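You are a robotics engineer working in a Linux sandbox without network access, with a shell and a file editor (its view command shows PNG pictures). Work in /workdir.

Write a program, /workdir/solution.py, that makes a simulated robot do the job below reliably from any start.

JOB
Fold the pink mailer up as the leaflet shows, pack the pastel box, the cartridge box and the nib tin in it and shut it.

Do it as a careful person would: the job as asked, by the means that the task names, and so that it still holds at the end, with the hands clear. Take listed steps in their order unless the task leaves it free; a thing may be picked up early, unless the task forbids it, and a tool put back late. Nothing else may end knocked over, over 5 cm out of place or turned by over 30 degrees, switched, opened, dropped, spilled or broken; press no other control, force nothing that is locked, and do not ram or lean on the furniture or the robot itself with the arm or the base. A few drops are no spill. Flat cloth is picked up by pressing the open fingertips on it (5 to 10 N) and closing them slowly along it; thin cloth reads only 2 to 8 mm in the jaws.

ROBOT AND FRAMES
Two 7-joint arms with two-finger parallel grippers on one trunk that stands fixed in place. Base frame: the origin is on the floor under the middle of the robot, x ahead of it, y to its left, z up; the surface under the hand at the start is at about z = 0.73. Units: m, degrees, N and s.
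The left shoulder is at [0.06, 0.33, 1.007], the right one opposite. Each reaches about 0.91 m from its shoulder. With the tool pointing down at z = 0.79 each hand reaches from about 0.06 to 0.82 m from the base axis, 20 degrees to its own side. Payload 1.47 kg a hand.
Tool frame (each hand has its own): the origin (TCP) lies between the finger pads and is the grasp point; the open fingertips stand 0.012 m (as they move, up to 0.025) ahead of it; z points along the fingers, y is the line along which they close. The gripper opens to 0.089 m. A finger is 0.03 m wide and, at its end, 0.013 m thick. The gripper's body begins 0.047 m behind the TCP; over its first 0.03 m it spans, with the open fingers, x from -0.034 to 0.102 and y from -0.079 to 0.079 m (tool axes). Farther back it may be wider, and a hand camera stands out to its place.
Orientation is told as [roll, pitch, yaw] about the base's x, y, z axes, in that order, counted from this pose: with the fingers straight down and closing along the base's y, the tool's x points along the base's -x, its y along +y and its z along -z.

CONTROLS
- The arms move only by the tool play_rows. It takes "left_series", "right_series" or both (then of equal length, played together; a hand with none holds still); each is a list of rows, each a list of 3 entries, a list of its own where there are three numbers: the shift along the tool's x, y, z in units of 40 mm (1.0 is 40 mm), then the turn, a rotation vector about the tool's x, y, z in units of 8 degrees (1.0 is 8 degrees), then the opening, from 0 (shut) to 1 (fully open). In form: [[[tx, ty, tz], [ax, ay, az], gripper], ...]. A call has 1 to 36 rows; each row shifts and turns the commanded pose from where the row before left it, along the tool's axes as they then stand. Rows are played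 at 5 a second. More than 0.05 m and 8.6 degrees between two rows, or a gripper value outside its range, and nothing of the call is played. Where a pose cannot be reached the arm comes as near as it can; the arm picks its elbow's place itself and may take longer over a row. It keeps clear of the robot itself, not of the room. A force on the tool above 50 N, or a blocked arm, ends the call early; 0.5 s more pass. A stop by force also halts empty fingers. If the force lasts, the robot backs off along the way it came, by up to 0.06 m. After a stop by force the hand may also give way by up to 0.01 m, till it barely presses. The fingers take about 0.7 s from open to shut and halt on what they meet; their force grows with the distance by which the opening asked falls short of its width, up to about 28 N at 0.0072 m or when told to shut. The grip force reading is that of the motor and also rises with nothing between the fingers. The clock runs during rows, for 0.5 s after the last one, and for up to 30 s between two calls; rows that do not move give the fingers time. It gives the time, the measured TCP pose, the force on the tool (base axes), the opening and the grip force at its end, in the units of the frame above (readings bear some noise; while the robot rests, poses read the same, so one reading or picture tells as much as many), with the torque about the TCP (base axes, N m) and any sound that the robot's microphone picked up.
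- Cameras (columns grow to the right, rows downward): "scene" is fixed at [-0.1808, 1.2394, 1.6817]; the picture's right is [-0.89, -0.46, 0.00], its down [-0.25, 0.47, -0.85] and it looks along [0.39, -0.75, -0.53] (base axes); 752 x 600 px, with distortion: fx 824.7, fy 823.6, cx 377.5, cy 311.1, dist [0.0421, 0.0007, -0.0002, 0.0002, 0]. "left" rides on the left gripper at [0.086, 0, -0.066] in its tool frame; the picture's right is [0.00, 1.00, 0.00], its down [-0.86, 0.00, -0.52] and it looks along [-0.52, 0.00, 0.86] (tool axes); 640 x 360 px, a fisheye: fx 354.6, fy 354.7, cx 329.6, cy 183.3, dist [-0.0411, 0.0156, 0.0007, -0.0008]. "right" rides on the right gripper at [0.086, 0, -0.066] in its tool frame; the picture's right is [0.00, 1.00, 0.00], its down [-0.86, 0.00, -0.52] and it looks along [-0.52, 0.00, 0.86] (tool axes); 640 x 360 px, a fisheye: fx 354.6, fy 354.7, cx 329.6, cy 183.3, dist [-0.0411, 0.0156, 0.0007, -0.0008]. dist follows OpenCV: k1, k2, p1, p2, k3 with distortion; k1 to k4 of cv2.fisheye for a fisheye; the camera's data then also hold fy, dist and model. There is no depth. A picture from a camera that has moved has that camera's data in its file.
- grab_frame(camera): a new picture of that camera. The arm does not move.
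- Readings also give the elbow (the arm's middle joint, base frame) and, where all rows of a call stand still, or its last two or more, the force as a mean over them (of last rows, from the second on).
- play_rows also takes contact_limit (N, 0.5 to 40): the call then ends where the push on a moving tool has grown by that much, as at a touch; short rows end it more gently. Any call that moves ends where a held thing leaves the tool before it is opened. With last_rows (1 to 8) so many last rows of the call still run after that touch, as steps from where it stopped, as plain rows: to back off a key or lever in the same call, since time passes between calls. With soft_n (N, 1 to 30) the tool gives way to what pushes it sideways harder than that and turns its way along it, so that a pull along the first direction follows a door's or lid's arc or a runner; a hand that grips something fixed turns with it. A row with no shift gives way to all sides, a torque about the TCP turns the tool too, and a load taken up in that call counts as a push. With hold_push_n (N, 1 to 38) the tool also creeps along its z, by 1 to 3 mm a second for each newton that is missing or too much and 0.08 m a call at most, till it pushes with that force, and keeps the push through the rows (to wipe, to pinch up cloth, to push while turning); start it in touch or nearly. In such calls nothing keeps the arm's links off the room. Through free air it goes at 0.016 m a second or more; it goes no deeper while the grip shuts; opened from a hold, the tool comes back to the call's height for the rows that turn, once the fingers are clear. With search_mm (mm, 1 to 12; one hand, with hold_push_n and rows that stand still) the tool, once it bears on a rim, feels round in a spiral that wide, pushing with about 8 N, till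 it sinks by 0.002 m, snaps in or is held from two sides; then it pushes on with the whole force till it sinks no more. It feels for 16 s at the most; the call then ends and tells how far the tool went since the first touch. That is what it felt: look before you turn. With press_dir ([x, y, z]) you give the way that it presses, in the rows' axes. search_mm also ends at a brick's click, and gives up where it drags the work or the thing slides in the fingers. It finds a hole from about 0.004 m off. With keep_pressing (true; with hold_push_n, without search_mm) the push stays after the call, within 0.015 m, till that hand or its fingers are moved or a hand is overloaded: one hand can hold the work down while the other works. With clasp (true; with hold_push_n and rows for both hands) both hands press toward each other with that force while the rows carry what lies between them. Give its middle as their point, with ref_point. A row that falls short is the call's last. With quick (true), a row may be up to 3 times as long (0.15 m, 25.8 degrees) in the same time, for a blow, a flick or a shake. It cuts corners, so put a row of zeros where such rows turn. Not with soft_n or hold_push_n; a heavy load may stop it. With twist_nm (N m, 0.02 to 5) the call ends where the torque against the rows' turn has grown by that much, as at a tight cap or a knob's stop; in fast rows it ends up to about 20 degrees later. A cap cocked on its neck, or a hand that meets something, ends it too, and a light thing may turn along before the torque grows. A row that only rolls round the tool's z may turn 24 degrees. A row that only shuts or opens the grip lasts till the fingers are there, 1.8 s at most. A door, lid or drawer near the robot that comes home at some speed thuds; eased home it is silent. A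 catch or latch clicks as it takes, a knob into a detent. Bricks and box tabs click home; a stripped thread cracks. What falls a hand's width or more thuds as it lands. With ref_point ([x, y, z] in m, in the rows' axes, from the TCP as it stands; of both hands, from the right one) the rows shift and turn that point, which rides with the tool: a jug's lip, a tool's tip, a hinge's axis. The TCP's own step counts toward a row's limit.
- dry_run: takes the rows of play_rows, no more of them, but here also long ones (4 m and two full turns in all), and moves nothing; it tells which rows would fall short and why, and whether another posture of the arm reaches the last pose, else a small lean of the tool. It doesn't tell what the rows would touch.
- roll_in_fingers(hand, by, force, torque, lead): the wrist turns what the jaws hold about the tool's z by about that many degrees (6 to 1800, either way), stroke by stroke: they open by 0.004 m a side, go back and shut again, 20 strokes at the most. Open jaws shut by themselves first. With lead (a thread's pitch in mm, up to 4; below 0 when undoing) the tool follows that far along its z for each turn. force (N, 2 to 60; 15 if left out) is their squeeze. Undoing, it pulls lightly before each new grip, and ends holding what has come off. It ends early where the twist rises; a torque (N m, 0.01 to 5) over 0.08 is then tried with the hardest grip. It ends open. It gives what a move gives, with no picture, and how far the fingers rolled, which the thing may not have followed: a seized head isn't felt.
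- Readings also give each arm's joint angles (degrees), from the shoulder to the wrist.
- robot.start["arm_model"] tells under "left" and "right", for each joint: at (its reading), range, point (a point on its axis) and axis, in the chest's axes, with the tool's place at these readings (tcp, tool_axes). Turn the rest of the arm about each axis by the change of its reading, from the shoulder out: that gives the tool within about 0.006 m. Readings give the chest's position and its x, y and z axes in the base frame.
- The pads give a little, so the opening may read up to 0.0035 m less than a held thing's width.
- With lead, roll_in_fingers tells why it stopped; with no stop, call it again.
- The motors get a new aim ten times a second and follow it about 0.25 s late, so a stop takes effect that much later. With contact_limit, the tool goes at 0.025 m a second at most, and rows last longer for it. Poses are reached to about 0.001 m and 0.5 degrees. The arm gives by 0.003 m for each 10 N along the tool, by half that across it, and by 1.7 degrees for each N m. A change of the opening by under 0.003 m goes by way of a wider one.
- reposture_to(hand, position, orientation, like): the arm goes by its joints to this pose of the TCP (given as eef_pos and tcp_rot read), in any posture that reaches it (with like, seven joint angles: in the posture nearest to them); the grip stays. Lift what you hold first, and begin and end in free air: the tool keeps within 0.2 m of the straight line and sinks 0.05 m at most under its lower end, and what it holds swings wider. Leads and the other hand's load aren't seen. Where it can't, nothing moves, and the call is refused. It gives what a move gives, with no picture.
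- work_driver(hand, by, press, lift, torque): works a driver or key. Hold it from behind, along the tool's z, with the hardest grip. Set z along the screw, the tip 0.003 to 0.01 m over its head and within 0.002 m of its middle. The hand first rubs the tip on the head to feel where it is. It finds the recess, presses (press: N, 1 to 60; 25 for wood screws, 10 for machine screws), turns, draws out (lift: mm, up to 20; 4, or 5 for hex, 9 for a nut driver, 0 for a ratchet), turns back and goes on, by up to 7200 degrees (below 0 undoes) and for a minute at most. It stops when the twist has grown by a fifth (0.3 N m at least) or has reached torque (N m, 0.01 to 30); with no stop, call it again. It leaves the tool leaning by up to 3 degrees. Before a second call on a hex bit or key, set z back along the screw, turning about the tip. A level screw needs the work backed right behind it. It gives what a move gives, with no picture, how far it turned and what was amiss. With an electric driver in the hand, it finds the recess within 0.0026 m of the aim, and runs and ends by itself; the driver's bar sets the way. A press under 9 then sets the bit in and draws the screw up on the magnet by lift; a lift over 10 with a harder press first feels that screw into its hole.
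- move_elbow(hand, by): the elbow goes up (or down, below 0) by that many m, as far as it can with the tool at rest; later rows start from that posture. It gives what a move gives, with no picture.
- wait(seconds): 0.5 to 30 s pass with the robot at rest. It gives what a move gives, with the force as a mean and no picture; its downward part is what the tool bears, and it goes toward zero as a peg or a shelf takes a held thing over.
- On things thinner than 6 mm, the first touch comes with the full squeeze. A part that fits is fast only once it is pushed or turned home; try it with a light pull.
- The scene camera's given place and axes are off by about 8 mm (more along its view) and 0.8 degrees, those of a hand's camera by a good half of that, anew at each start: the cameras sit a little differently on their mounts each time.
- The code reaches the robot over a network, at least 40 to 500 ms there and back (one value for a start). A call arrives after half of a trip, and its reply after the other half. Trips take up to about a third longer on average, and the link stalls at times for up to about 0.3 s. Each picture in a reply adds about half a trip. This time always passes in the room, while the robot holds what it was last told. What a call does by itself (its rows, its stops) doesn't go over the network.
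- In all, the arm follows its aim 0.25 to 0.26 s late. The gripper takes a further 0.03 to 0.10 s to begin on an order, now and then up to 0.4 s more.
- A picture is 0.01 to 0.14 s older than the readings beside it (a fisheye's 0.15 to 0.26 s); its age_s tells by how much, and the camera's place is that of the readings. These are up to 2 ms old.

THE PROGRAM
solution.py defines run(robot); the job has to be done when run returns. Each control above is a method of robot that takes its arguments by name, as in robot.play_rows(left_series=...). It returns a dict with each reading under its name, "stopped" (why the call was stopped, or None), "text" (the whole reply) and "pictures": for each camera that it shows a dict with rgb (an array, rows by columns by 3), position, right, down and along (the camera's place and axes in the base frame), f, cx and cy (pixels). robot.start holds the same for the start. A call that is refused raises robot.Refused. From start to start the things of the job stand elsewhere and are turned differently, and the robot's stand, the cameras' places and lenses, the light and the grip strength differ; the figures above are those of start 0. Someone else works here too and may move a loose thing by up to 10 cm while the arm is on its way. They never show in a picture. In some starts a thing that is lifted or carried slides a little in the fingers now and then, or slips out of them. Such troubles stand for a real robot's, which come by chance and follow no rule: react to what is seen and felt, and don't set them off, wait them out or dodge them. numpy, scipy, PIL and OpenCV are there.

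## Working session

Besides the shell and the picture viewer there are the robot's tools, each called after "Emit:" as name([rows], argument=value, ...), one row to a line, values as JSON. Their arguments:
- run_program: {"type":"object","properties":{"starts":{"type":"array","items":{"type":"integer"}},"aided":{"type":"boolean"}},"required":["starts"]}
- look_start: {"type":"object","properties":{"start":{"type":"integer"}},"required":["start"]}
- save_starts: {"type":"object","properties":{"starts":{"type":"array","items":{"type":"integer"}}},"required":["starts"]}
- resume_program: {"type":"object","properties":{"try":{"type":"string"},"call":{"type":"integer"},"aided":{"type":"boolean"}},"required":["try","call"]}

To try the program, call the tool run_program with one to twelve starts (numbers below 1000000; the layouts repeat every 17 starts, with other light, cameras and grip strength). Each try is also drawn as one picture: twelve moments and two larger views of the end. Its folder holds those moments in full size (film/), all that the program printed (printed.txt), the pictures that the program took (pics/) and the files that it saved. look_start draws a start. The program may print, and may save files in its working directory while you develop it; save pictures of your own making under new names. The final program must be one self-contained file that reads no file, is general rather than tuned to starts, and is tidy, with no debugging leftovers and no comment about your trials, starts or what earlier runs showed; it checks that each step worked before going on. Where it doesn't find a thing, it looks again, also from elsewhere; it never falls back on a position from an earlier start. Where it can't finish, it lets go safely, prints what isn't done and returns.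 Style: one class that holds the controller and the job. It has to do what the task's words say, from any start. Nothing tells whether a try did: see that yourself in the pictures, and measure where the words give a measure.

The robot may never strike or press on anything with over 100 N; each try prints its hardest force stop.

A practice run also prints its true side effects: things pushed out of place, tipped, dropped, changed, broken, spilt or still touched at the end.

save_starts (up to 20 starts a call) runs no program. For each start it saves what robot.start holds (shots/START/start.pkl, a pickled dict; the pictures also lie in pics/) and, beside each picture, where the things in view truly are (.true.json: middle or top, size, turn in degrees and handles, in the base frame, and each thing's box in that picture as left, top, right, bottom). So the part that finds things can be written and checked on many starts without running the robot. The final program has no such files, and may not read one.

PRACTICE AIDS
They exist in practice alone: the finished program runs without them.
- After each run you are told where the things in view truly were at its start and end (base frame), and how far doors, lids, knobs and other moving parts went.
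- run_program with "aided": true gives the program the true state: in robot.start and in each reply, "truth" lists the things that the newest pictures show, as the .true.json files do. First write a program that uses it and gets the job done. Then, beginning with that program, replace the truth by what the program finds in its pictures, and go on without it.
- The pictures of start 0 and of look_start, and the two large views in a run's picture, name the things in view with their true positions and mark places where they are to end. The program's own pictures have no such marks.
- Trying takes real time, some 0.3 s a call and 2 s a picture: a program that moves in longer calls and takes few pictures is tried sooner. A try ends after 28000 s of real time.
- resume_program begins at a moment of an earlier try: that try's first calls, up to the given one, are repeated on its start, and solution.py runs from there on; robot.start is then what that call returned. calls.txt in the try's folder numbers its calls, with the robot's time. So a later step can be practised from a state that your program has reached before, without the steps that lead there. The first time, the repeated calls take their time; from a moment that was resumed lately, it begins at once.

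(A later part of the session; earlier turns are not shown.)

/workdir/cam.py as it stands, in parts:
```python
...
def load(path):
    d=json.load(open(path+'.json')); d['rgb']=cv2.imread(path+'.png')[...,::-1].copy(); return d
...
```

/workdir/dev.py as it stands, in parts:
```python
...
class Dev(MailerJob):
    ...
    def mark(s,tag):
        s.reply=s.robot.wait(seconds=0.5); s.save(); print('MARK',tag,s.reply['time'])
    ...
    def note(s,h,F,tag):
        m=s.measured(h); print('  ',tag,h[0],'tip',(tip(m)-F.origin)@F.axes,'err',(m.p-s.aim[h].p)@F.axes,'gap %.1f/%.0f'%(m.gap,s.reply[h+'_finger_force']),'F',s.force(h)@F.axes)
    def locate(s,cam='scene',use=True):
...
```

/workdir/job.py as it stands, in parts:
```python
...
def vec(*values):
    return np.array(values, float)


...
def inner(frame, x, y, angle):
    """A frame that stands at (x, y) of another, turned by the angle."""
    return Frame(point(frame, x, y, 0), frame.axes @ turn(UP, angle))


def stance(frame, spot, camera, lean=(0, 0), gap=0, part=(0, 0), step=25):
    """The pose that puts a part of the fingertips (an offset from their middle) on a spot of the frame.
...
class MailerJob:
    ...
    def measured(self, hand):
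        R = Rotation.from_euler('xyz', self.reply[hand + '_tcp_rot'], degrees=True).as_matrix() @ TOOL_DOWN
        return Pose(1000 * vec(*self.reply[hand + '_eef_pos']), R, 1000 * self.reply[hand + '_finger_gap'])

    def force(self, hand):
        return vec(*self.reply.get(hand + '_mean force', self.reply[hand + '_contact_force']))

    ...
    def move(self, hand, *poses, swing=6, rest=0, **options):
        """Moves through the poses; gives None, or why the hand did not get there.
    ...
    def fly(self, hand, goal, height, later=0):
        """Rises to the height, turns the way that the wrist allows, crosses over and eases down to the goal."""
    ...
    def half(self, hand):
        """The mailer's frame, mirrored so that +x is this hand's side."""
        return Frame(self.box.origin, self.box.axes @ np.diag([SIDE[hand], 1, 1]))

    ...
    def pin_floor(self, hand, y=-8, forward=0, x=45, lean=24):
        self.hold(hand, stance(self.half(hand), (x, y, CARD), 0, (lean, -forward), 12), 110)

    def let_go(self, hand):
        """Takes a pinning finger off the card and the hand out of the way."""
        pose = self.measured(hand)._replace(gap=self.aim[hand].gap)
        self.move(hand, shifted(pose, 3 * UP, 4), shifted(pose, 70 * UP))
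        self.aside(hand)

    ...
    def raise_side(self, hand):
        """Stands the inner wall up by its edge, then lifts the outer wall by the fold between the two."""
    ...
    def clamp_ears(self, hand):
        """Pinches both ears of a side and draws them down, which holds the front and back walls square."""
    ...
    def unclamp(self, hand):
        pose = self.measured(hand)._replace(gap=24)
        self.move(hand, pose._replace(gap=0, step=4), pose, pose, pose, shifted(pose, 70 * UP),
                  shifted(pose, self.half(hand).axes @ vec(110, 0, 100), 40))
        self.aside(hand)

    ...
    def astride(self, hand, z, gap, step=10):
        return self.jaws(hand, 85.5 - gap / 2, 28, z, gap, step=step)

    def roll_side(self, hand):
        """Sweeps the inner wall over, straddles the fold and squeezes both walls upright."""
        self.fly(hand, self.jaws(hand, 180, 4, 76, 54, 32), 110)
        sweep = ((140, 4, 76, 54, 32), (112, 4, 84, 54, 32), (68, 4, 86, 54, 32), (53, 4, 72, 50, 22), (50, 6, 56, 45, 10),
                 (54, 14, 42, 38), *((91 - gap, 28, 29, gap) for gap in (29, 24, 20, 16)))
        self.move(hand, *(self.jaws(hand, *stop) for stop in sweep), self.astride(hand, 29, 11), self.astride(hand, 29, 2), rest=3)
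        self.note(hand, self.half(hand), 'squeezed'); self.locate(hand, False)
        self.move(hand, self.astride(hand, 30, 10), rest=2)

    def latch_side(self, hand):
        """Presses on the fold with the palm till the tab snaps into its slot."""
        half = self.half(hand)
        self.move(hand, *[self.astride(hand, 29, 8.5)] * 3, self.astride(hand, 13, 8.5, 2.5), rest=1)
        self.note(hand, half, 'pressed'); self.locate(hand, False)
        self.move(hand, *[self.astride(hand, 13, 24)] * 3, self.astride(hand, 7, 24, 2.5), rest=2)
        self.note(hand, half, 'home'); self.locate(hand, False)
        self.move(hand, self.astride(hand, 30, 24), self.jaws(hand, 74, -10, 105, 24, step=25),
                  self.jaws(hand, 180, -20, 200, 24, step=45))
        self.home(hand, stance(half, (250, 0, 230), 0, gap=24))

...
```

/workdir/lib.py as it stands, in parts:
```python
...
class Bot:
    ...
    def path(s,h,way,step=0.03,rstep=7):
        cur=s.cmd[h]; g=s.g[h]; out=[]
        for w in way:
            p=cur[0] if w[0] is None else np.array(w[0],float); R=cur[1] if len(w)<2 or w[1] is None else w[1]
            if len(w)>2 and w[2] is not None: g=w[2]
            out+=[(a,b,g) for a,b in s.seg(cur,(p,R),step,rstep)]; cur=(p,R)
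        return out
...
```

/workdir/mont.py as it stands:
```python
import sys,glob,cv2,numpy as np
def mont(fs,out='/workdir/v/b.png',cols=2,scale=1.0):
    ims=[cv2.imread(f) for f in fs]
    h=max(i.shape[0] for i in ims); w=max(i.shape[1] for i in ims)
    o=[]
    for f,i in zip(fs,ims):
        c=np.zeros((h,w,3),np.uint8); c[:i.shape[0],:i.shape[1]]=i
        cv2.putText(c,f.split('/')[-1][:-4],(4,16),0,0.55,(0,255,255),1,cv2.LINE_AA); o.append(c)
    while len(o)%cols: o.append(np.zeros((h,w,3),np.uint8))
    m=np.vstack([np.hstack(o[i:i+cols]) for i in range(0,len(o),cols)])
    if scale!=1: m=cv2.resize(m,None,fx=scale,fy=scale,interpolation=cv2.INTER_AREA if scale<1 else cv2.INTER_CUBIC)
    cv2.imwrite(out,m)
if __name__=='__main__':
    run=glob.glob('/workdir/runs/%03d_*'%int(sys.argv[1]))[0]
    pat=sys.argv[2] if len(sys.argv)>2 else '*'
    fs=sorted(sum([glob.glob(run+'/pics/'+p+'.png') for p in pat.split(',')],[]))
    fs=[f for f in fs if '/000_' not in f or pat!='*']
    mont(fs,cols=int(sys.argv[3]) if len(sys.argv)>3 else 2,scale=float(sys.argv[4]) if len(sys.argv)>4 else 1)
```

Emit:
resume_program(try="080_start0", call=156, aided=true)

```text
start 0: the program ran to its end; ended at 409 s after 20 calls; force stops 0; side effects: none; picture: runs/081_start0/film.png
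truly, at the start (base frame, m): pink mailer middle [0.336, -0.126, 0.731], turned -103.0 degrees; pastel box middle [0.499, 0.161, 0.739], turned -111.0 degrees; pink mailer inside top [0.34, -0.126, 0.733], turned -103.0 degrees; cartridge box middle [0.599, 0.105, 0.738], turned -114.0 degrees; nib tin middle [0.302, 0.188, 0.738], turned -58.0 degrees; pink mailer tuck flap middle [0.553, -0.175, 0.731], turned to -0.0 degrees (shut 90.0, open 0.0); pink mailer lid middle [0.484, -0.159, 0.731], turned to -0.0 degrees (shut 90.0, open 0.0); pink mailer right lid wing middle [0.463, -0.254, 0.731], turned to 0.0 degrees (shut 90.0, open 0.0); pink mailer left lid wing middle [0.506, -0.065, 0.731], turned to 0.0 degrees (shut 90.0, open 0.0); pink mailer back wall middle [0.411, -0.143, 0.731], turned to -0.0 degrees (shut 90.0, open 0.0); mailer leaflet middle [0.752, -0.064, 0.863], turned -92.0 degrees; pink mailer right back ear middle [0.386, -0.246, 0.731], turned to 0.0 degrees (shut 90.0, open 0.0); pink mailer left back ear middle [0.433, -0.039, 0.731], turned to 0.0 degrees (shut 90.0, open 0.0); teal art marker cap middle [0.42, 0.289, 0.74], turned 82.0 degrees; yellow art marker cap middle [0.328, 0.286, 0.74], turned 102.0 degrees; pink mailer right outer wall middle [0.31, -0.239, 0.731], turned to -0.0 degrees (shut 90.0, open 0.0)
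truly, at the end (base frame, m): pink mailer middle [0.488, -0.023, 0.731], turned -89.0 degrees; pastel box middle [0.521, 0.301, 0.739], turned -90.0 degrees; pink mailer inside top [0.492, -0.023, 0.733], turned -89.0 degrees; cartridge box middle [0.59, 0.299, 0.738], turned -90.0 degrees; nib tin middle [0.56, 0.201, 0.738], turned -90.0 degrees; pink mailer right lid wing middle [0.554, -0.119, 0.833], turned to -1.3 degrees (shut 90.0, open 0.0); pink mailer right inner wall middle [0.492, -0.2, 0.733], turned to 0.1 degrees (shut 90.0, open 0.0); pink mailer right wall top middle [0.491, -0.17, 0.732], turned to 0.2 degrees (shut 90.0, open 0.0); pink mailer left lid wing middle [0.548, 0.075, 0.833], turned to 0.2 degrees (shut 90.0, open 0.0); pink mailer right back ear middle [0.522, -0.11, 0.76], turned to 83.4 degrees (shut 90.0, open 0.0); pink mailer right front ear middle [0.458, -0.109, 0.76], turned to 89.0 degrees (shut 90.0, open 0.0); pink mailer right outer wall middle [0.49, -0.139, 0.732], turned to 0.8 degrees (shut 90.0, open 0.0); pink mailer left wall top middle [0.485, 0.101, 0.776], turned to 37.5 degrees (shut 90.0, open 0.0); pink mailer left inner wall middle [0.485, 0.077, 0.791], turned to 69.7 degrees (shut 90.0, open 0.0); pink mailer tuck flap middle [0.56, -0.022, 0.904], turned to 1.3 degrees (shut 90.0, open 0.0); teal art marker cap middle [0.42, 0.289, 0.74], turned 82.0 degrees
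truly, parts that move: pink mailer tuck flap turns from 90 (shut) to 0 (open) degrees: -0 at the start, -0 to 11.1 on the way, 1.3 at the end; pink mailer lid turns from 90 (shut) to 0 (open) degrees: -0 at the start, -0 to 8.5 on the way, 0.9 at the end; pink mailer right lid wing turns from 90 (shut) to 0 (open) degrees: 0 at the start, -7.2 to 0.3 on the way, -1.3 at the end; pink mailer left lid wing turns from 90 (shut) to 0 (open) degrees: 0 at the start, 0 to 0.3 on the way, 0.2 at the end; pink mailer back wall turns from 90 (shut) to 0 (open) degrees: -0 at the start, -0 to 86.7 on the way, 81.6 at the end; pink mailer right back ear turns from 90 (shut) to 0 (open) degrees: 0 at the start, 0 to 91.1 on the way, 83.4 at the end; pink mailer left back ear turns from 90 (shut) to 0 (open) degrees: 0 at the start, -9 to 141.1 on the way, 82.3 at the end; pink mailer right outer wall turns from 90 (shut) to 0 (open) degrees: -0 at the start, -0 to 0.8 on the way, 0.8 at the end
   at [487.8 -22. ] -89.8 tilt 0 t=370 bw=77 fw=79 lbe=90 lfe=90 liw=120 low=90 lwt=57
   grip r tip [84.7 -0.4 19.2] err [-1.3 -0.5  2.4] gap 3.2/26 F [-1.4  0.6  0.7]
   at [487.3 -23. ] -89.8 tilt 0 t=375 lbe=90 lfe=90 liw=120 low=90 lwt=57 rbe=89 rfe=89 (bw~78)
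   z13 r tip [84.5  0.1 19.1] err [-1.5 -0.1  6.3] gap 3.2/25 F [-0.6 -0.6  7.9]
   at [487.7 -22.7] -89.8 tilt 0 t=377 lbe=90 lfe=90 liw=120 low=90 lwt=57 rbe=89 rfe=89 (bw~78)
   z9 r tip [83.5  0.8 19.1] err [-2.5  0.7 10.3] gap 3.2/25 F [ 0.  -6.1 16.3]
   at [488.  -22.3] -89.2 tilt 0 t=380 lbe=90 lfe=90 liw=120 low=90 lwt=57 rbe=90 rfe=90 (bw~78)
   z5 r tip [82.8  1.1 18.7] err [-3.1  0.8 13.9] gap 3.2/26 F [ 0.9 -8.9 25.5]
   at [488.  -22.3] -89.2 tilt 0 t=382 lbe=90 lfe=90 liw=120 low=90 lwt=58 rbe=91 rfe=91 (bw~78)
   z1 r tip [82.3  1.8 17.7] err [-3.5  1.3 16.8] gap 3.2/25 F [  1.2 -11.1  30. ]
   at [488.  -22.3] -89.2 tilt 0 t=384 fw=81 lbe=90 lfe=90 liw=120 low=90 lwt=58 rbe=91 rfe=91 (bw~79)
   pressed l tip [86.5 29.4 25.1] err [ 0.9  1.1 11.8] gap 9.4/17 F [ 4.4 -4.7 24.1]
   at [488.3 -22.5] -89.1 tilt 0 t=388 bw=78 lbe=90 lfe=90 liw=119 low=90 lwt=61 rbe=90 rfe=90
   home l tip [84.9 28.  20.7] err [-0.4  0.4 14.1] gap 24.4/1 F [ 2.3 -4.1 26.3]
   at [488.8 -22.5] -89.1 tilt 0 t=392 bw=80 lbe=90 lfe=90 liw=100 low=90 lwt=69 rbe=90 rfe=90
   at [488.2 -23.3] -88.9 tilt 0 t=408 liw=70 lwt=38 rbe=83 rfe=89 (bw~82)
```

```bash
cd /workdir; cat > solution.py <<'E'
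import sys; sys.path.insert(0,'/workdir')
from dev import *
def run(robot):
    s=Dev(robot); hand='right'
    s.box=inner(s.table,487.5,-23,-89.6)
    s.aim['left']=s.astride('left',30,10)
    def jaws(z, gap, step=14):
        return stance(s.half(hand), (86, 0, z), -90, (0, -12), gap, step=step)
    s.move(hand, jaws(75, 34, 35), jaws(23, 34), jaws(23, 14), jaws(23, 1.6), rest=3); s.note(hand,s.half(hand),'grip')
    s.move(hand, jaws(23, 1.6), rest=5); s.note(hand,s.half(hand),'grip')
    for z in (15,9,3,-3):
        s.move(hand, jaws(z, 1.6, 2), rest=2); s.note(hand,s.half(hand),'z%d'%z); s.locate(hand,False)
        if s.measured(hand).p[2]<730+12+25: break
    s.latch_side('left'); s.unclamp('right'); s.locate('left')
E
```

```text
(no output)
```

Emit:
resume_program(try="080_start0", call=156, aided=true)

```text
start 0: the program ran to its end; ended at 412 s after 19 calls; force stops 0; side effects: none; picture: runs/082_start0/film.png
truly, at the start (base frame, m): pink mailer middle [0.336, -0.126, 0.731], turned -103.0 degrees; pastel box middle [0.499, 0.161, 0.739], turned -111.0 degrees; pink mailer inside top [0.34, -0.126, 0.733], turned -103.0 degrees; cartridge box middle [0.599, 0.105, 0.738], turned -114.0 degrees; nib tin middle [0.302, 0.188, 0.738], turned -58.0 degrees; pink mailer tuck flap middle [0.553, -0.175, 0.731], turned to -0.0 degrees (shut 90.0, open 0.0); pink mailer lid middle [0.484, -0.159, 0.731], turned to -0.0 degrees (shut 90.0, open 0.0); pink mailer right lid wing middle [0.463, -0.254, 0.731], turned to 0.0 degrees (shut 90.0, open 0.0); pink mailer left lid wing middle [0.506, -0.065, 0.731], turned to 0.0 degrees (shut 90.0, open 0.0); pink mailer back wall middle [0.411, -0.143, 0.731], turned to -0.0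 degrees (shut 90.0, open 0.0); mailer leaflet middle [0.752, -0.064, 0.863], turned -92.0 degrees; pink mailer right back ear middle [0.386, -0.246, 0.731], turned to 0.0 degrees (shut 90.0, open 0.0); pink mailer left back ear middle [0.433, -0.039, 0.731], turned to 0.0 degrees (shut 90.0, open 0.0); teal art marker cap middle [0.42, 0.289, 0.74], turned 82.0 degrees; yellow art marker cap middle [0.328, 0.286, 0.74], turned 102.0 degrees; pink mailer right outer wall middle [0.31, -0.239, 0.731], turned to -0.0 degrees (shut 90.0, open 0.0)
truly, at the end (base frame, m): pink mailer middle [0.49, -0.022, 0.731], turned -89.0 degrees; pastel box middle [0.521, 0.301, 0.739], turned -90.0 degrees; pink mailer inside top [0.494, -0.022, 0.733], turned -89.0 degrees; cartridge box middle [0.59, 0.299, 0.738], turned -90.0 degrees; nib tin middle [0.56, 0.201, 0.738], turned -90.0 degrees; pink mailer right lid wing middle [0.555, -0.118, 0.833], turned to -1.3 degrees (shut 90.0, open 0.0); pink mailer right inner wall middle [0.492, -0.199, 0.733], turned to 0.1 degrees (shut 90.0, open 0.0); pink mailer right wall top middle [0.492, -0.169, 0.732], turned to 0.2 degrees (shut 90.0, open 0.0); pink mailer left lid wing middle [0.552, 0.076, 0.833], turned to 0.2 degrees (shut 90.0, open 0.0); pink mailer right back ear middle [0.523, -0.109, 0.76], turned to 83.4 degrees (shut 90.0, open 0.0); pink mailer right front ear middle [0.459, -0.107, 0.76], turned to 90.0 degrees (shut 90.0, open 0.0); pink mailer right outer wall middle [0.491, -0.138, 0.732], turned to 0.7 degrees (shut 90.0, open 0.0); pink mailer left wall top middle [0.488, 0.101, 0.778], turned to 36.4 degrees (shut 90.0, open 0.0); pink mailer left inner wall middle [0.489, 0.076, 0.791], turned to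 69.7 degrees (shut 90.0, open 0.0); pink mailer tuck flap middle [0.562, -0.021, 0.904], turned to 1.3 degrees (shut 90.0, open 0.0); teal art marker cap middle [0.42, 0.289, 0.74], turned 82.0 degrees
truly, parts that move: pink mailer tuck flap turns from 90 (shut) to 0 (open) degrees: -0 at the start, -0 to 1.3 on the way, 1.3 at the end; pink mailer lid turns from 90 (shut) to 0 (open) degrees: -0 at the start, -0 to 1 on the way, 0.9 at the end; pink mailer right lid wing turns from 90 (shut) to 0 (open) degrees: 0 at the start, -1.3 to 0 on the way, -1.3 at the end; pink mailer left lid wing turns from 90 (shut) to 0 (open) degrees: 0 at the start, 0 to 0.3 on the way, 0.2 at the end; pink mailer back wall turns from 90 (shut) to 0 (open) degrees: -0 at the start, -0 to 83.4 on the way, 81.7 at the end; pink mailer right back ear turns from 90 (shut) to 0 (open) degrees: 0 at the start, 0 to 92.2 on the way, 83.4 at the end; pink mailer left back ear turns from 90 (shut) to 0 (open) degrees: 0 at the start, 0 to 90 on the way, 89.7 at the end; pink mailer right outer wall turns from 90 (shut) to 0 (open) degrees: -0 at the start, -0 to 0.8 on the way, 0.7 at the end
   grip r tip [85.1 -0.1 24.7] err [-0.9 -0.1  1.8] gap 3.3/25 F [-0.2 -0.2  0. ]
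   grip r tip [85.  -0.1 24.7] err [-1.  -0.1  1.8] gap 3.3/25 F [-0.5  0.   0.2]
   z15 r tip [83.5  0.8 24.4] err [-2.4  0.7  9.5] gap 3.3/25 F [ 1.3 -5.4 15.3]
   at [488. -22.] -89.2 tilt 0 t=378 lbe=90 lfe=90 liw=120 low=90 lwt=57 rbe=90 rfe=91 (bw~78)
   z9 r tip [82.2  1.5 23.7] err [-3.7  1.2 14.8] gap 3.3/25 F [  1.9 -10.6  27.5]
   at [488. -22.] -89.2 tilt 0 t=381 lbe=90 lfe=90 liw=120 low=90 lwt=57 rbe=92 rfe=92 (bw~78)
   z3 r tip [82.9  3.6 19.5] err [-3.   3.2 16.5] gap 3.3/26 F [ 2.  -9.5 28.6]
   at [488.3 -22. ] -89.0 tilt 0 t=383 lbe=90 lfe=90 liw=120 low=90 lwt=57 rbe=91 rfe=91 (bw~78)
   z-3 r tip [83.1  5.8 14.7] err [-2.8  5.3 17.7] gap 3.3/25 F [ 1.8 -7.7 29.1]
   at [488.3 -22. ] -89.0 tilt 0 t=386 lbe=90 lfe=90 liw=120 low=90 lwt=57 rbe=91 rfe=91 (bw~79)
   pressed l tip [86.3 26.6 24.4] err [ 0.5 -1.7 11.2] gap 9.3/11 F [ 3.  -3.7 21.4]
   at [488.7 -22. ] -89.0 tilt 0 t=389 lbe=90 lfe=90 liw=119 low=90 lwt=60 rbe=91 rfe=91 (bw~79)
   home l tip [84.6 25.9 20.9] err [-0.8 -1.7 14.2] gap 23.8/0 F [ 1.8 -4.1 27.4]
   at [488.7 -22. ] -89.0 tilt 0 t=393 lbe=90 lfe=90 liw=102 low=90 lwt=66 rbe=91 rfe=91 (bw~80)
   at [489.8 -22. ] -89.1 tilt 0 t=411 liw=70 lwt=36 rbe=83 rfe=90 (bw~82)
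```

```bash
cd /workdir; python - <<'E'
s=open('job.py').read()
a=s.index("    def roll_side"); b=s.index("        self.move(hand, *[self.astride(hand, 29, 8.5)] * 3")
s=s[:a]+'''    def roll_side(self, hand):
        """Sweeps the inner wall over with one finger, while the other comes down behind the outer wall."""
        self.fly(hand, self.jaws(hand, 180, 4, 76, 54, 32), 110)
        sweep = ((140, 4, 76, 54, 32), (112, 4, 84, 54, 32), (68, 4, 86, 54, 32), (53, 4, 72, 50, 22), (50, 6, 56, 45, 10),
                 (51, 12, 46, 40))
        self.move(hand, *(self.jaws(hand, *stop) for stop in sweep), rest=1)
        self.note(hand, self.half(hand), 'rolled'); self.locate(hand, False)

    def latch_side(self, hand):
        """Squeezes both walls upright, then presses on the fold with the palm till the tab snaps into its slot."""
        half = self.half(hand)
        self.move(hand, *(self.jaws(hand, 91 - gap, 28, 29, gap) for gap in (29, 24, 20, 16)), self.astride(hand, 29, 11),
                  self.astride(hand, 29, 2), rest=3)
        self.note(hand, half, 'squeezed'); self.locate(hand, False)
'''+s[b:]
open('job.py','w').write(s)
E
cat > solution.py <<'E'
import sys; sys.path.insert(0,'/workdir')
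from dev import *
def run(robot):
    s=Dev(robot); h='left'
    s.roll_side(h); s.let_go('right'); s.locate('right',False); s.clamp_ears('right'); s.locate(h,False); s.mark('clamped'); s.latch_side(h); s.unclamp('right'); s.locate('left'); s.mark('left done')
    if s.truth.get('left wall top',{'now':0})['now']<75: return
    s.pin_floor('left',x=28,lean=20); h='right'; s.locate(h)
    s.raise_side(h); s.roll_side(h); s.latch_side(h); s.let_go('left'); s.locate('left'); s.locate('right'); s.mark('sides done')
E
```

```text
(no output)
```

Emit:
resume_program(try="080_start0", call=147, aided=true)

```text
start 0: the program ran to its end; ended at 407 s after 26 calls; force stops 0; side effects: none; picture: runs/083_start0/film.png
truly, at the start (base frame, m): pink mailer middle [0.336, -0.126, 0.731], turned -103.0 degrees; pastel box middle [0.499, 0.161, 0.739], turned -111.0 degrees; pink mailer inside top [0.34, -0.126, 0.733], turned -103.0 degrees; cartridge box middle [0.599, 0.105, 0.738], turned -114.0 degrees; nib tin middle [0.302, 0.188, 0.738], turned -58.0 degrees; pink mailer tuck flap middle [0.553, -0.175, 0.731], turned to -0.0 degrees (shut 90.0, open 0.0); pink mailer lid middle [0.484, -0.159, 0.731], turned to -0.0 degrees (shut 90.0, open 0.0); pink mailer right lid wing middle [0.463, -0.254, 0.731], turned to 0.0 degrees (shut 90.0, open 0.0); pink mailer left lid wing middle [0.506, -0.065, 0.731], turned to 0.0 degrees (shut 90.0, open 0.0); pink mailer back wall middle [0.411, -0.143, 0.731], turned to -0.0 degrees (shut 90.0, open 0.0); mailer leaflet middle [0.752, -0.064, 0.863], turned -92.0 degrees; pink mailer right back ear middle [0.386, -0.246, 0.731], turned to 0.0 degrees (shut 90.0, open 0.0); pink mailer left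 back ear middle [0.433, -0.039, 0.731], turned to 0.0 degrees (shut 90.0, open 0.0); teal art marker cap middle [0.42, 0.289, 0.74], turned 82.0 degrees; yellow art marker cap middle [0.328, 0.286, 0.74], turned 102.0 degrees; pink mailer right outer wall middle [0.31, -0.239, 0.731], turned to -0.0 degrees (shut 90.0, open 0.0)
truly, at the end (base frame, m): pink mailer middle [0.486, -0.022, 0.731], turned -89.0 degrees; pastel box middle [0.521, 0.301, 0.739], turned -90.0 degrees; pink mailer inside top [0.49, -0.022, 0.733], turned -89.0 degrees; cartridge box middle [0.59, 0.299, 0.738], turned -90.0 degrees; nib tin middle [0.56, 0.201, 0.738], turned -90.0 degrees; pink mailer right lid wing middle [0.551, -0.118, 0.833], turned to -1.3 degrees (shut 90.0, open 0.0); pink mailer right inner wall middle [0.489, -0.199, 0.732], turned to 0.1 degrees (shut 90.0, open 0.0); pink mailer right wall top middle [0.488, -0.169, 0.732], turned to 0.2 degrees (shut 90.0, open 0.0); pink mailer left lid wing middle [0.548, 0.076, 0.833], turned to 0.2 degrees (shut 90.0, open 0.0); pink mailer right back ear middle [0.519, -0.109, 0.76], turned to 83.4 degrees (shut 90.0, open 0.0); pink mailer right front ear middle [0.456, -0.108, 0.76], turned to 89.8 degrees (shut 90.0, open 0.0); pink mailer right outer wall middle [0.488, -0.138, 0.732], turned to 0.4 degrees (shut 90.0, open 0.0); pink mailer left wall top middle [0.484, 0.101, 0.777], turned to 38.4 degrees (shut 90.0, open 0.0); pink mailer left inner wall middle [0.484, 0.075, 0.787], turned to 77.1 degrees (shut 90.0, open 0.0); pink mailer tuck flap middle [0.558, -0.021, 0.904], turned to 1.3 degrees (shut 90.0, open 0.0); album spacer middle [0.414, -0.445, 0.747], turned -90.0 degrees
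truly, parts that move: pink mailer tuck flap turns from 90 (shut) to 0 (open) degrees: -0 at the start, -0 to 11.1 on the way, 1.3 at the end; pink mailer lid turns from 90 (shut) to 0 (open) degrees: -0 at the start, -0 to 8.5 on the way, 0.7 at the end; pink mailer right lid wing turns from 90 (shut) to 0 (open) degrees: 0 at the start, -7.2 to 0.3 on the way, -1.3 at the end; pink mailer left lid wing turns from 90 (shut) to 0 (open) degrees: 0 at the start, 0 to 0.3 on the way, 0.2 at the end; pink mailer back wall turns from 90 (shut) to 0 (open) degrees: -0 at the start, -0 to 89.8 on the way, 81.5 at the end; pink mailer right back ear turns from 90 (shut) to 0 (open) degrees: 0 at the start, 0 to 90.6 on the way, 83.4 at the end; pink mailer left back ear turns from 90 (shut) to 0 (open) degrees: 0 at the start, -9 to 141.1 on the way, 89.4 at the end; pink mailer right outer wall turns from 90 (shut) to 0 (open) degrees: -0 at the start, -0 to 0.4 on the way, 0.4 at the end
restored 1.7
   rolled l tip [69.9 11.6 47.4] err [-1.2 -0.3  1.4] gap 41.1/1 F [-0.6 -0.3  1.1]
   at [486.  -24.2] -88.8 tilt 0 t=354 bw=77 fw=79 lbe=89 lfe=94 liw=117 low=89 lwt=8 rbe=83 rfe=93
  ! right 356.9 stopped in row 7 (right hand): the held thing left the tool; the commanded pose is now the measured one
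   at [484.  -25.2] -89.2 tilt 0 t=363 bw=77 fw=77 lbe=88 lfe=89 liw=122 low=87 lwt=8 rfe=93
   clamp r tip [85.5 -0.9 22.2] err [-0.6 -0.9 -0.6] gap 3.1/25 F [ 0.1  0.2 -0. ]
   clamp r tip [84.4  0.9 10.4] err [-1.6  0.7  6.6] gap 3.1/25 F [ 2.2 -3.8 14.4]
   at [484.7 -24. ] -89.0 tilt 0 t=375 lbe=89 lfe=89 liw=122 low=87 lwt=7 rbe=91 rfe=91 (bw~89)
   at [484.7 -24. ] -89.0 tilt 0 t=375 lbe=89 lfe=89 liw=122 low=87 lwt=7 rbe=91 rfe=91 (bw~89)
MARK clamped 377.4
   squeezed l tip [83.1 27.3 29.6] err [-2.3 -1.1  1. ] gap 14.3/19 F [-4.5 -0.6  3. ]
   at [487.3 -23. ] -90.2 tilt 0 t=381 lbe=90 lfe=90 liw=128 low=91 lwt=44 rbe=90 rfe=90 (bw~89)
   pressed l tip [85.4 28.  22.6] err [-0.1  0.1  9.8] gap 10.1/5 F [-1.  -3.1 22. ]
   at [487. -23.] -90.0 tilt 0 t=384 lbe=90 lfe=90 liw=121 low=90 lwt=58 rbe=90 rfe=90 (bw~89)
   home l tip [85.2 27.1 19.8] err [-0.2 -0.3 13.3] gap 23.6/0 F [ 1.  -4.9 28.4]
   at [487.  -22.7] -90.0 tilt 0 t=388 lbe=89 lfe=90 liw=98 low=90 lwt=72 rbe=90 rfe=90 (bw~89)
   at [485.8 -22.3] -89.1 tilt 0 t=405 liw=77 lwt=38 rbe=83 rfe=90 (bw~82)
MARK left done 407.1
```

```bash
cd /workdir; grep -n wait runs/083_start0/calls.txt; python - <<'E'
import glob,sys
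sys.path.insert(0,'.')
from mont import mont
fs=sorted(glob.glob('runs/083_start0/pics/*.png'))
mont(fs[-8:-2],cols=2)
E
ls runs/083_start0/pics | tail -5; python -c "
import json,glob
f=sorted(glob.glob('/workdir/runs/083_start0/pics/*.json'))[-3]; print(json.load(open(f)))"
```

```text
33:33 90.3 s wait
58:58 147.6 s wait
87:87 214.4 s wait
114:114 273.7 s wait
147:147 344.3 s wait
161:161 377.4 s wait
173:173 407.1 s wait
208_left.png
210_left.json
210_left.png
216_left.json
216_left.png
{'position': [0.5164, 0.0623, 0.8787], 'right': [0.0175, -0.9998, 0.0018], 'down': [-0.9837, -0.0176, -0.1789], 'along': [0.1789, 0.0014, -0.9838], 'f': 354.6, 'cx': 329.6, 'cy': 183.3, 'fy': 354.7, 'dist': [-0.0411, 0.0156, 0.0007, -0.0008], 'model': 'fisheye', 'age_s': 0.176}
```

View /workdir/v/b.png

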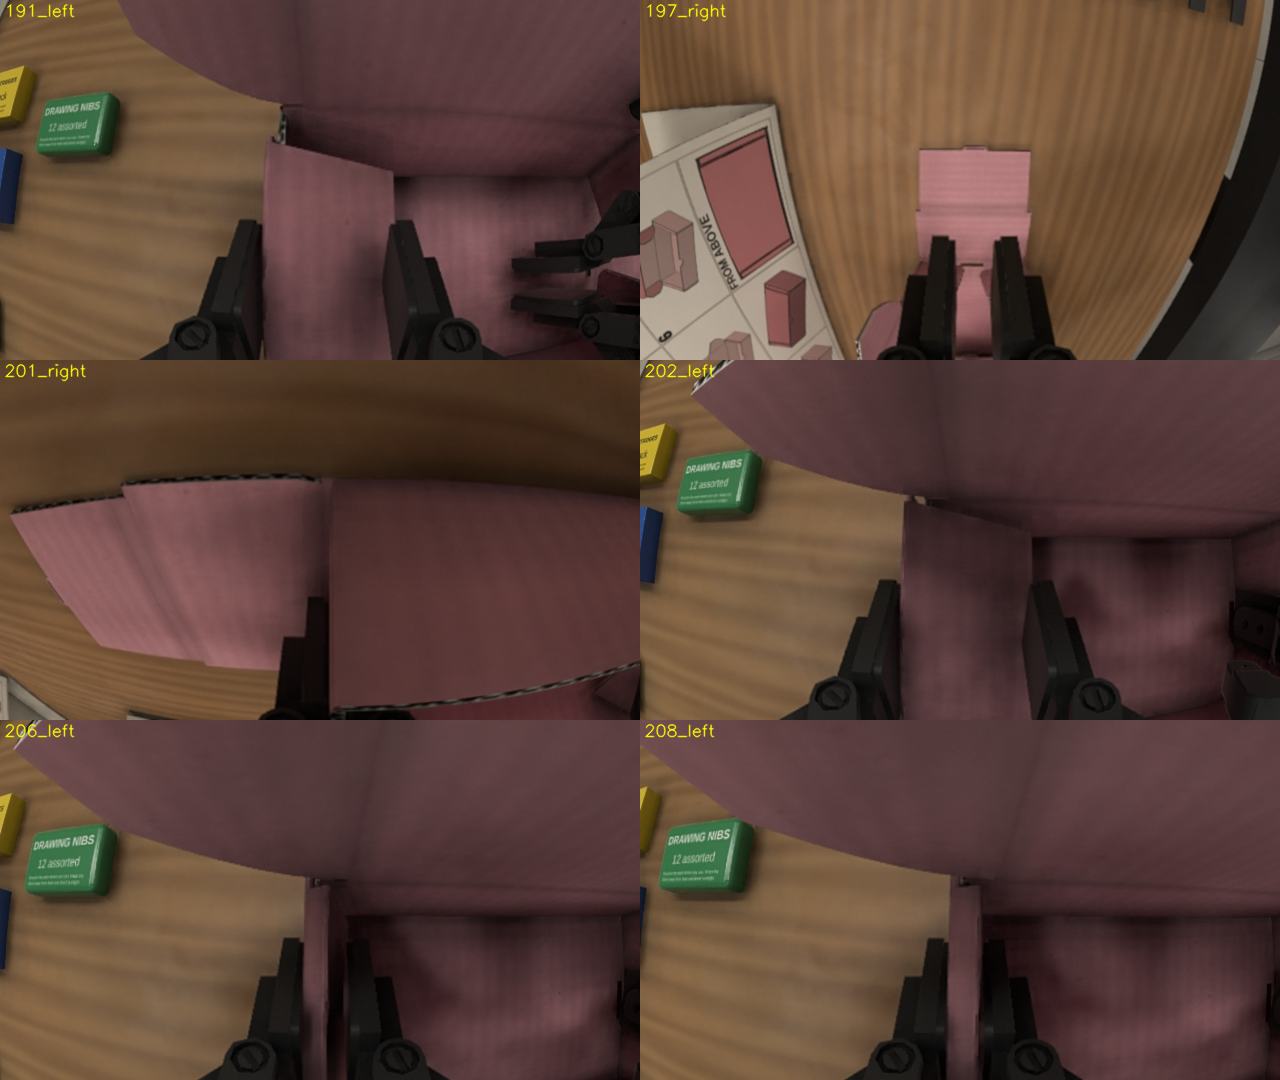

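```bash
cd /workdir; cat > solution.py <<'E'
import sys; sys.path.insert(0,'/workdir')
from dev import *
def run(robot):
    s=Dev(robot); hand='left'; half=s.half(hand); s.locate('scene',False); s.locate('right',False)
    def show(tag):
        s.note(hand,half,tag); F=s.force(hand); M=1000*vec(*s.reply[hand+'_moment']); p=s.measured(hand).p
        z=59; r0=np.cross(F,M)/(F@F); P=p+r0; P=P+F*(730+z-P[2])/F[2]
        print('     line at z59',(P-half.origin)@half.axes,'right F',s.force('right')); s.locate(hand,False)
    s.move(hand, *(s.jaws(hand, 91 - gap, 28, 29, gap) for gap in (29, 24, 20, 16)), s.astride(hand, 29, 11), s.astride(hand, 29, 2), rest=3); show('sq')
    s.move(hand, *[s.astride(hand, 29, 8.5)] * 3)
    for z in (21,17,13,9,6):
        s.move(hand, s.astride(hand, z, 8.5, 2.5), rest=2); show('z%d'%z)
    s.locate('scene',False); s.locate('right',False)
E
```

```text
(no output)
```

Emit:
resume_program(try="083_start0", call=161, aided=true)

```text
start 0: the program ran to its end; ended at 396 s after 17 calls; force stops 0; side effects: post box right front ear is still touched; post box right back ear is still touched; post box left side is still touched; post box left roll is still touched; post box left inner is still touched; picture: runs/084_start0/film.png
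truly, at the start (base frame, m): pink mailer middle [0.336, -0.126, 0.731], turned -103.0 degrees; pastel box middle [0.499, 0.161, 0.739], turned -111.0 degrees; pink mailer inside top [0.34, -0.126, 0.733], turned -103.0 degrees; cartridge box middle [0.599, 0.105, 0.738], turned -114.0 degrees; nib tin middle [0.302, 0.188, 0.738], turned -58.0 degrees; pink mailer tuck flap middle [0.553, -0.175, 0.731], turned to -0.0 degrees (shut 90.0, open 0.0); pink mailer lid middle [0.484, -0.159, 0.731], turned to -0.0 degrees (shut 90.0, open 0.0); pink mailer right lid wing middle [0.463, -0.254, 0.731], turned to 0.0 degrees (shut 90.0, open 0.0); pink mailer left lid wing middle [0.506, -0.065, 0.731], turned to 0.0 degrees (shut 90.0, open 0.0); pink mailer back wall middle [0.411, -0.143, 0.731], turned to -0.0 degrees (shut 90.0, open 0.0); mailer leaflet middle [0.752, -0.064, 0.863], turned -92.0 degrees; pink mailer right back ear middle [0.386, -0.246, 0.731], turned to 0.0 degrees (shut 90.0, open 0.0); pink mailer left back ear middle [0.433, -0.039, 0.731], turned to 0.0 degrees (shut 90.0, open 0.0); teal art marker cap middle [0.42, 0.289, 0.74], turned 82.0 degrees; yellow art marker cap middle [0.328, 0.286, 0.74], turned 102.0 degrees; pink mailer right outer wall middle [0.31, -0.239, 0.731], turned to -0.0 degrees (shut 90.0, open 0.0)
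truly, at the end (base frame, m): pink mailer middle [0.487, -0.023, 0.731], turned -90.0 degrees; pastel box middle [0.521, 0.301, 0.739], turned -90.0 degrees; pink mailer inside top [0.491, -0.023, 0.733], turned -90.0 degrees; cartridge box middle [0.59, 0.299, 0.738], turned -90.0 degrees; nib tin middle [0.56, 0.201, 0.738], turned -90.0 degrees; pink mailer left inner wall middle [0.487, 0.059, 0.762], turned to 109.4 degrees (shut 90.0, open 0.0); pink mailer left outer wall middle [0.487, 0.065, 0.759], turned to 89.9 degrees (shut 90.0, open 0.0); pink mailer left wall top middle [0.487, 0.062, 0.788], turned to 70.5 degrees (shut 90.0, open 0.0); pink mailer right front ear middle [0.461, -0.108, 0.757], turned to 89.9 degrees (shut 90.0, open 0.0); pink mailer right back ear middle [0.515, -0.108, 0.757], turned to 90.1 degrees (shut 90.0, open 0.0); pink mailer right outer wall middle [0.488, -0.139, 0.732], turned to 0.3 degrees (shut 90.0, open 0.0); pink mailer right wall top middle [0.488, -0.17, 0.732], turned to 0.2 degrees (shut 90.0, open 0.0); pink mailer left lid wing middle [0.535, 0.074, 0.834], turned to 0.2 degrees (shut 90.0, open 0.0); pink mailer right lid wing middle [0.536, -0.12, 0.834], turned to -1.3 degrees (shut 90.0, open 0.0); pink mailer back wall middle [0.536, -0.023, 0.759], turned to 90.2 degrees (shut 90.0, open 0.0); pink mailer front wall middle [0.439, -0.023, 0.759], turned to 91.6 degrees (shut 90.0, open 0.0)
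truly, parts that move: pink mailer tuck flap turns from 90 (shut) to 0 (open) degrees: -0 at the start, -0 to 1.4 on the way, 1.4 at the end; pink mailer lid turns from 90 (shut) to 0 (open) degrees: -0 at the start, -0 to 1.4 on the way, 1 at the end; pink mailer right lid wing turns from 90 (shut) to 0 (open) degrees: 0 at the start, -1.3 to 0 on the way, -1.3 at the end; pink mailer left lid wing turns from 90 (shut) to 0 (open) degrees: 0 at the start, 0 to 0.3 on the way, 0.2 at the end; pink mailer back wall turns from 90 (shut) to 0 (open) degrees: -0 at the start, -0 to 90.2 on the way, 90.2 at the end; pink mailer right back ear turns from 90 (shut) to 0 (open) degrees: 0 at the start, 0 to 90.8 on the way, 90.1 at the end; pink mailer left back ear turns from 90 (shut) to 0 (open) degrees: 0 at the start, 0 to 90.3 on the way, 89.5 at the end; pink mailer right outer wall turns from 90 (shut) to 0 (open) degrees: -0 at the start, -0 to 0.3 on the way, 0.3 at the end
restored 0.4
   at [485. -24.] -88.8 tilt 0 t=377 lbe=89 lfe=89 liw=122 low=87 lwt=7 rbe=91 rfe=91 (bw~90)
   at [485. -24.] -88.8 tilt 0 t=377 lbe=89 lfe=89 liw=122 low=87 lwt=7 rbe=91 rfe=91 (bw~90)
   sq l tip [82.6 27.4 29.8] err [-2.8 -1.   1.2] gap 14.2/19 F [-4.5 -0.9  3.6]
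     line at z59 [79.1  2.3 59. ] right F [-1.6 -1.1 13. ]
   at [487.  -23.3] -90.0 tilt 0 t=382 bw=90 lbe=90 liw=129 low=91 lwt=43 rbe=90 rfe=90
   z21 l tip [85.5 27.6 24.9] err [-0.1 -0.5  4. ] gap 10.1/6 F [-1.6 -1.1  9.2]
     line at z59 [81.5 11.1 59. ] right F [-1.2 -1.  12.7]
   at [487.3 -23. ] -89.8 tilt 0 t=386 bw=90 lbe=90 liw=122 low=90 lwt=56 rbe=90 rfe=90
   z17 l tip [85.8 27.6 23.3] err [ 0.2 -0.4  6.4] gap 9.6/5 F [-1.5 -2.  14.1]
     line at z59 [ 89.7 -18.1  59. ] right F [-0.7 -0.9 12.6]
   at [487.3 -23. ] -89.8 tilt 0 t=388 bw=90 lbe=90 liw=120 low=90 lwt=59 rbe=90 rfe=90
   z13 l tip [85.7 27.5 22.4] err [ 0.1 -0.4  9.6] gap 9.6/5 F [-1.5 -2.3 18.8]
     line at z59 [ 91.9 -18.6  59. ] right F [-0.6 -0.4 12.2]
   at [487.3 -23. ] -89.8 tilt 0 t=390 bw=90 lbe=90 liw=118 low=90 lwt=62 rbe=90 rfe=90
   z9 l tip [86.1 27.3 21. ] err [ 0.5 -0.5 12.3] gap 9.6/4 F [ 0.3 -5.3 26.5]
     line at z59 [ 91.1 -23.9  59. ] right F [-0.1 -0.5 11.7]
   at [487.3 -23. ] -89.8 tilt 0 t=392 bw=90 lbe=90 liw=111 low=90 lwt=69 rbe=90 rfe=90
   z6 l tip [86.1 27.3 20.4] err [ 0.5 -0.4 14.8] gap 9.6/4 F [ 1.1 -6.  31.6]
     line at z59 [ 91.  -33.9  59. ] right F [-0.1 -0.3 11.4]
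   at [487.3 -23. ] -89.8 tilt 0 t=395 bw=90 lbe=90 liw=110 low=90 lwt=70 rbe=90 rfe=90
   at [487.3 -23. ] -89.8 tilt 0 t=395 bw=90 lbe=90 liw=110 low=90 lwt=70 rbe=90 rfe=90
   at [487.2 -23. ] -89.8 tilt 0 t=395 bw=90 fw=92 liw=110 low=90 lwt=70 rbe=90 rfe=90
```

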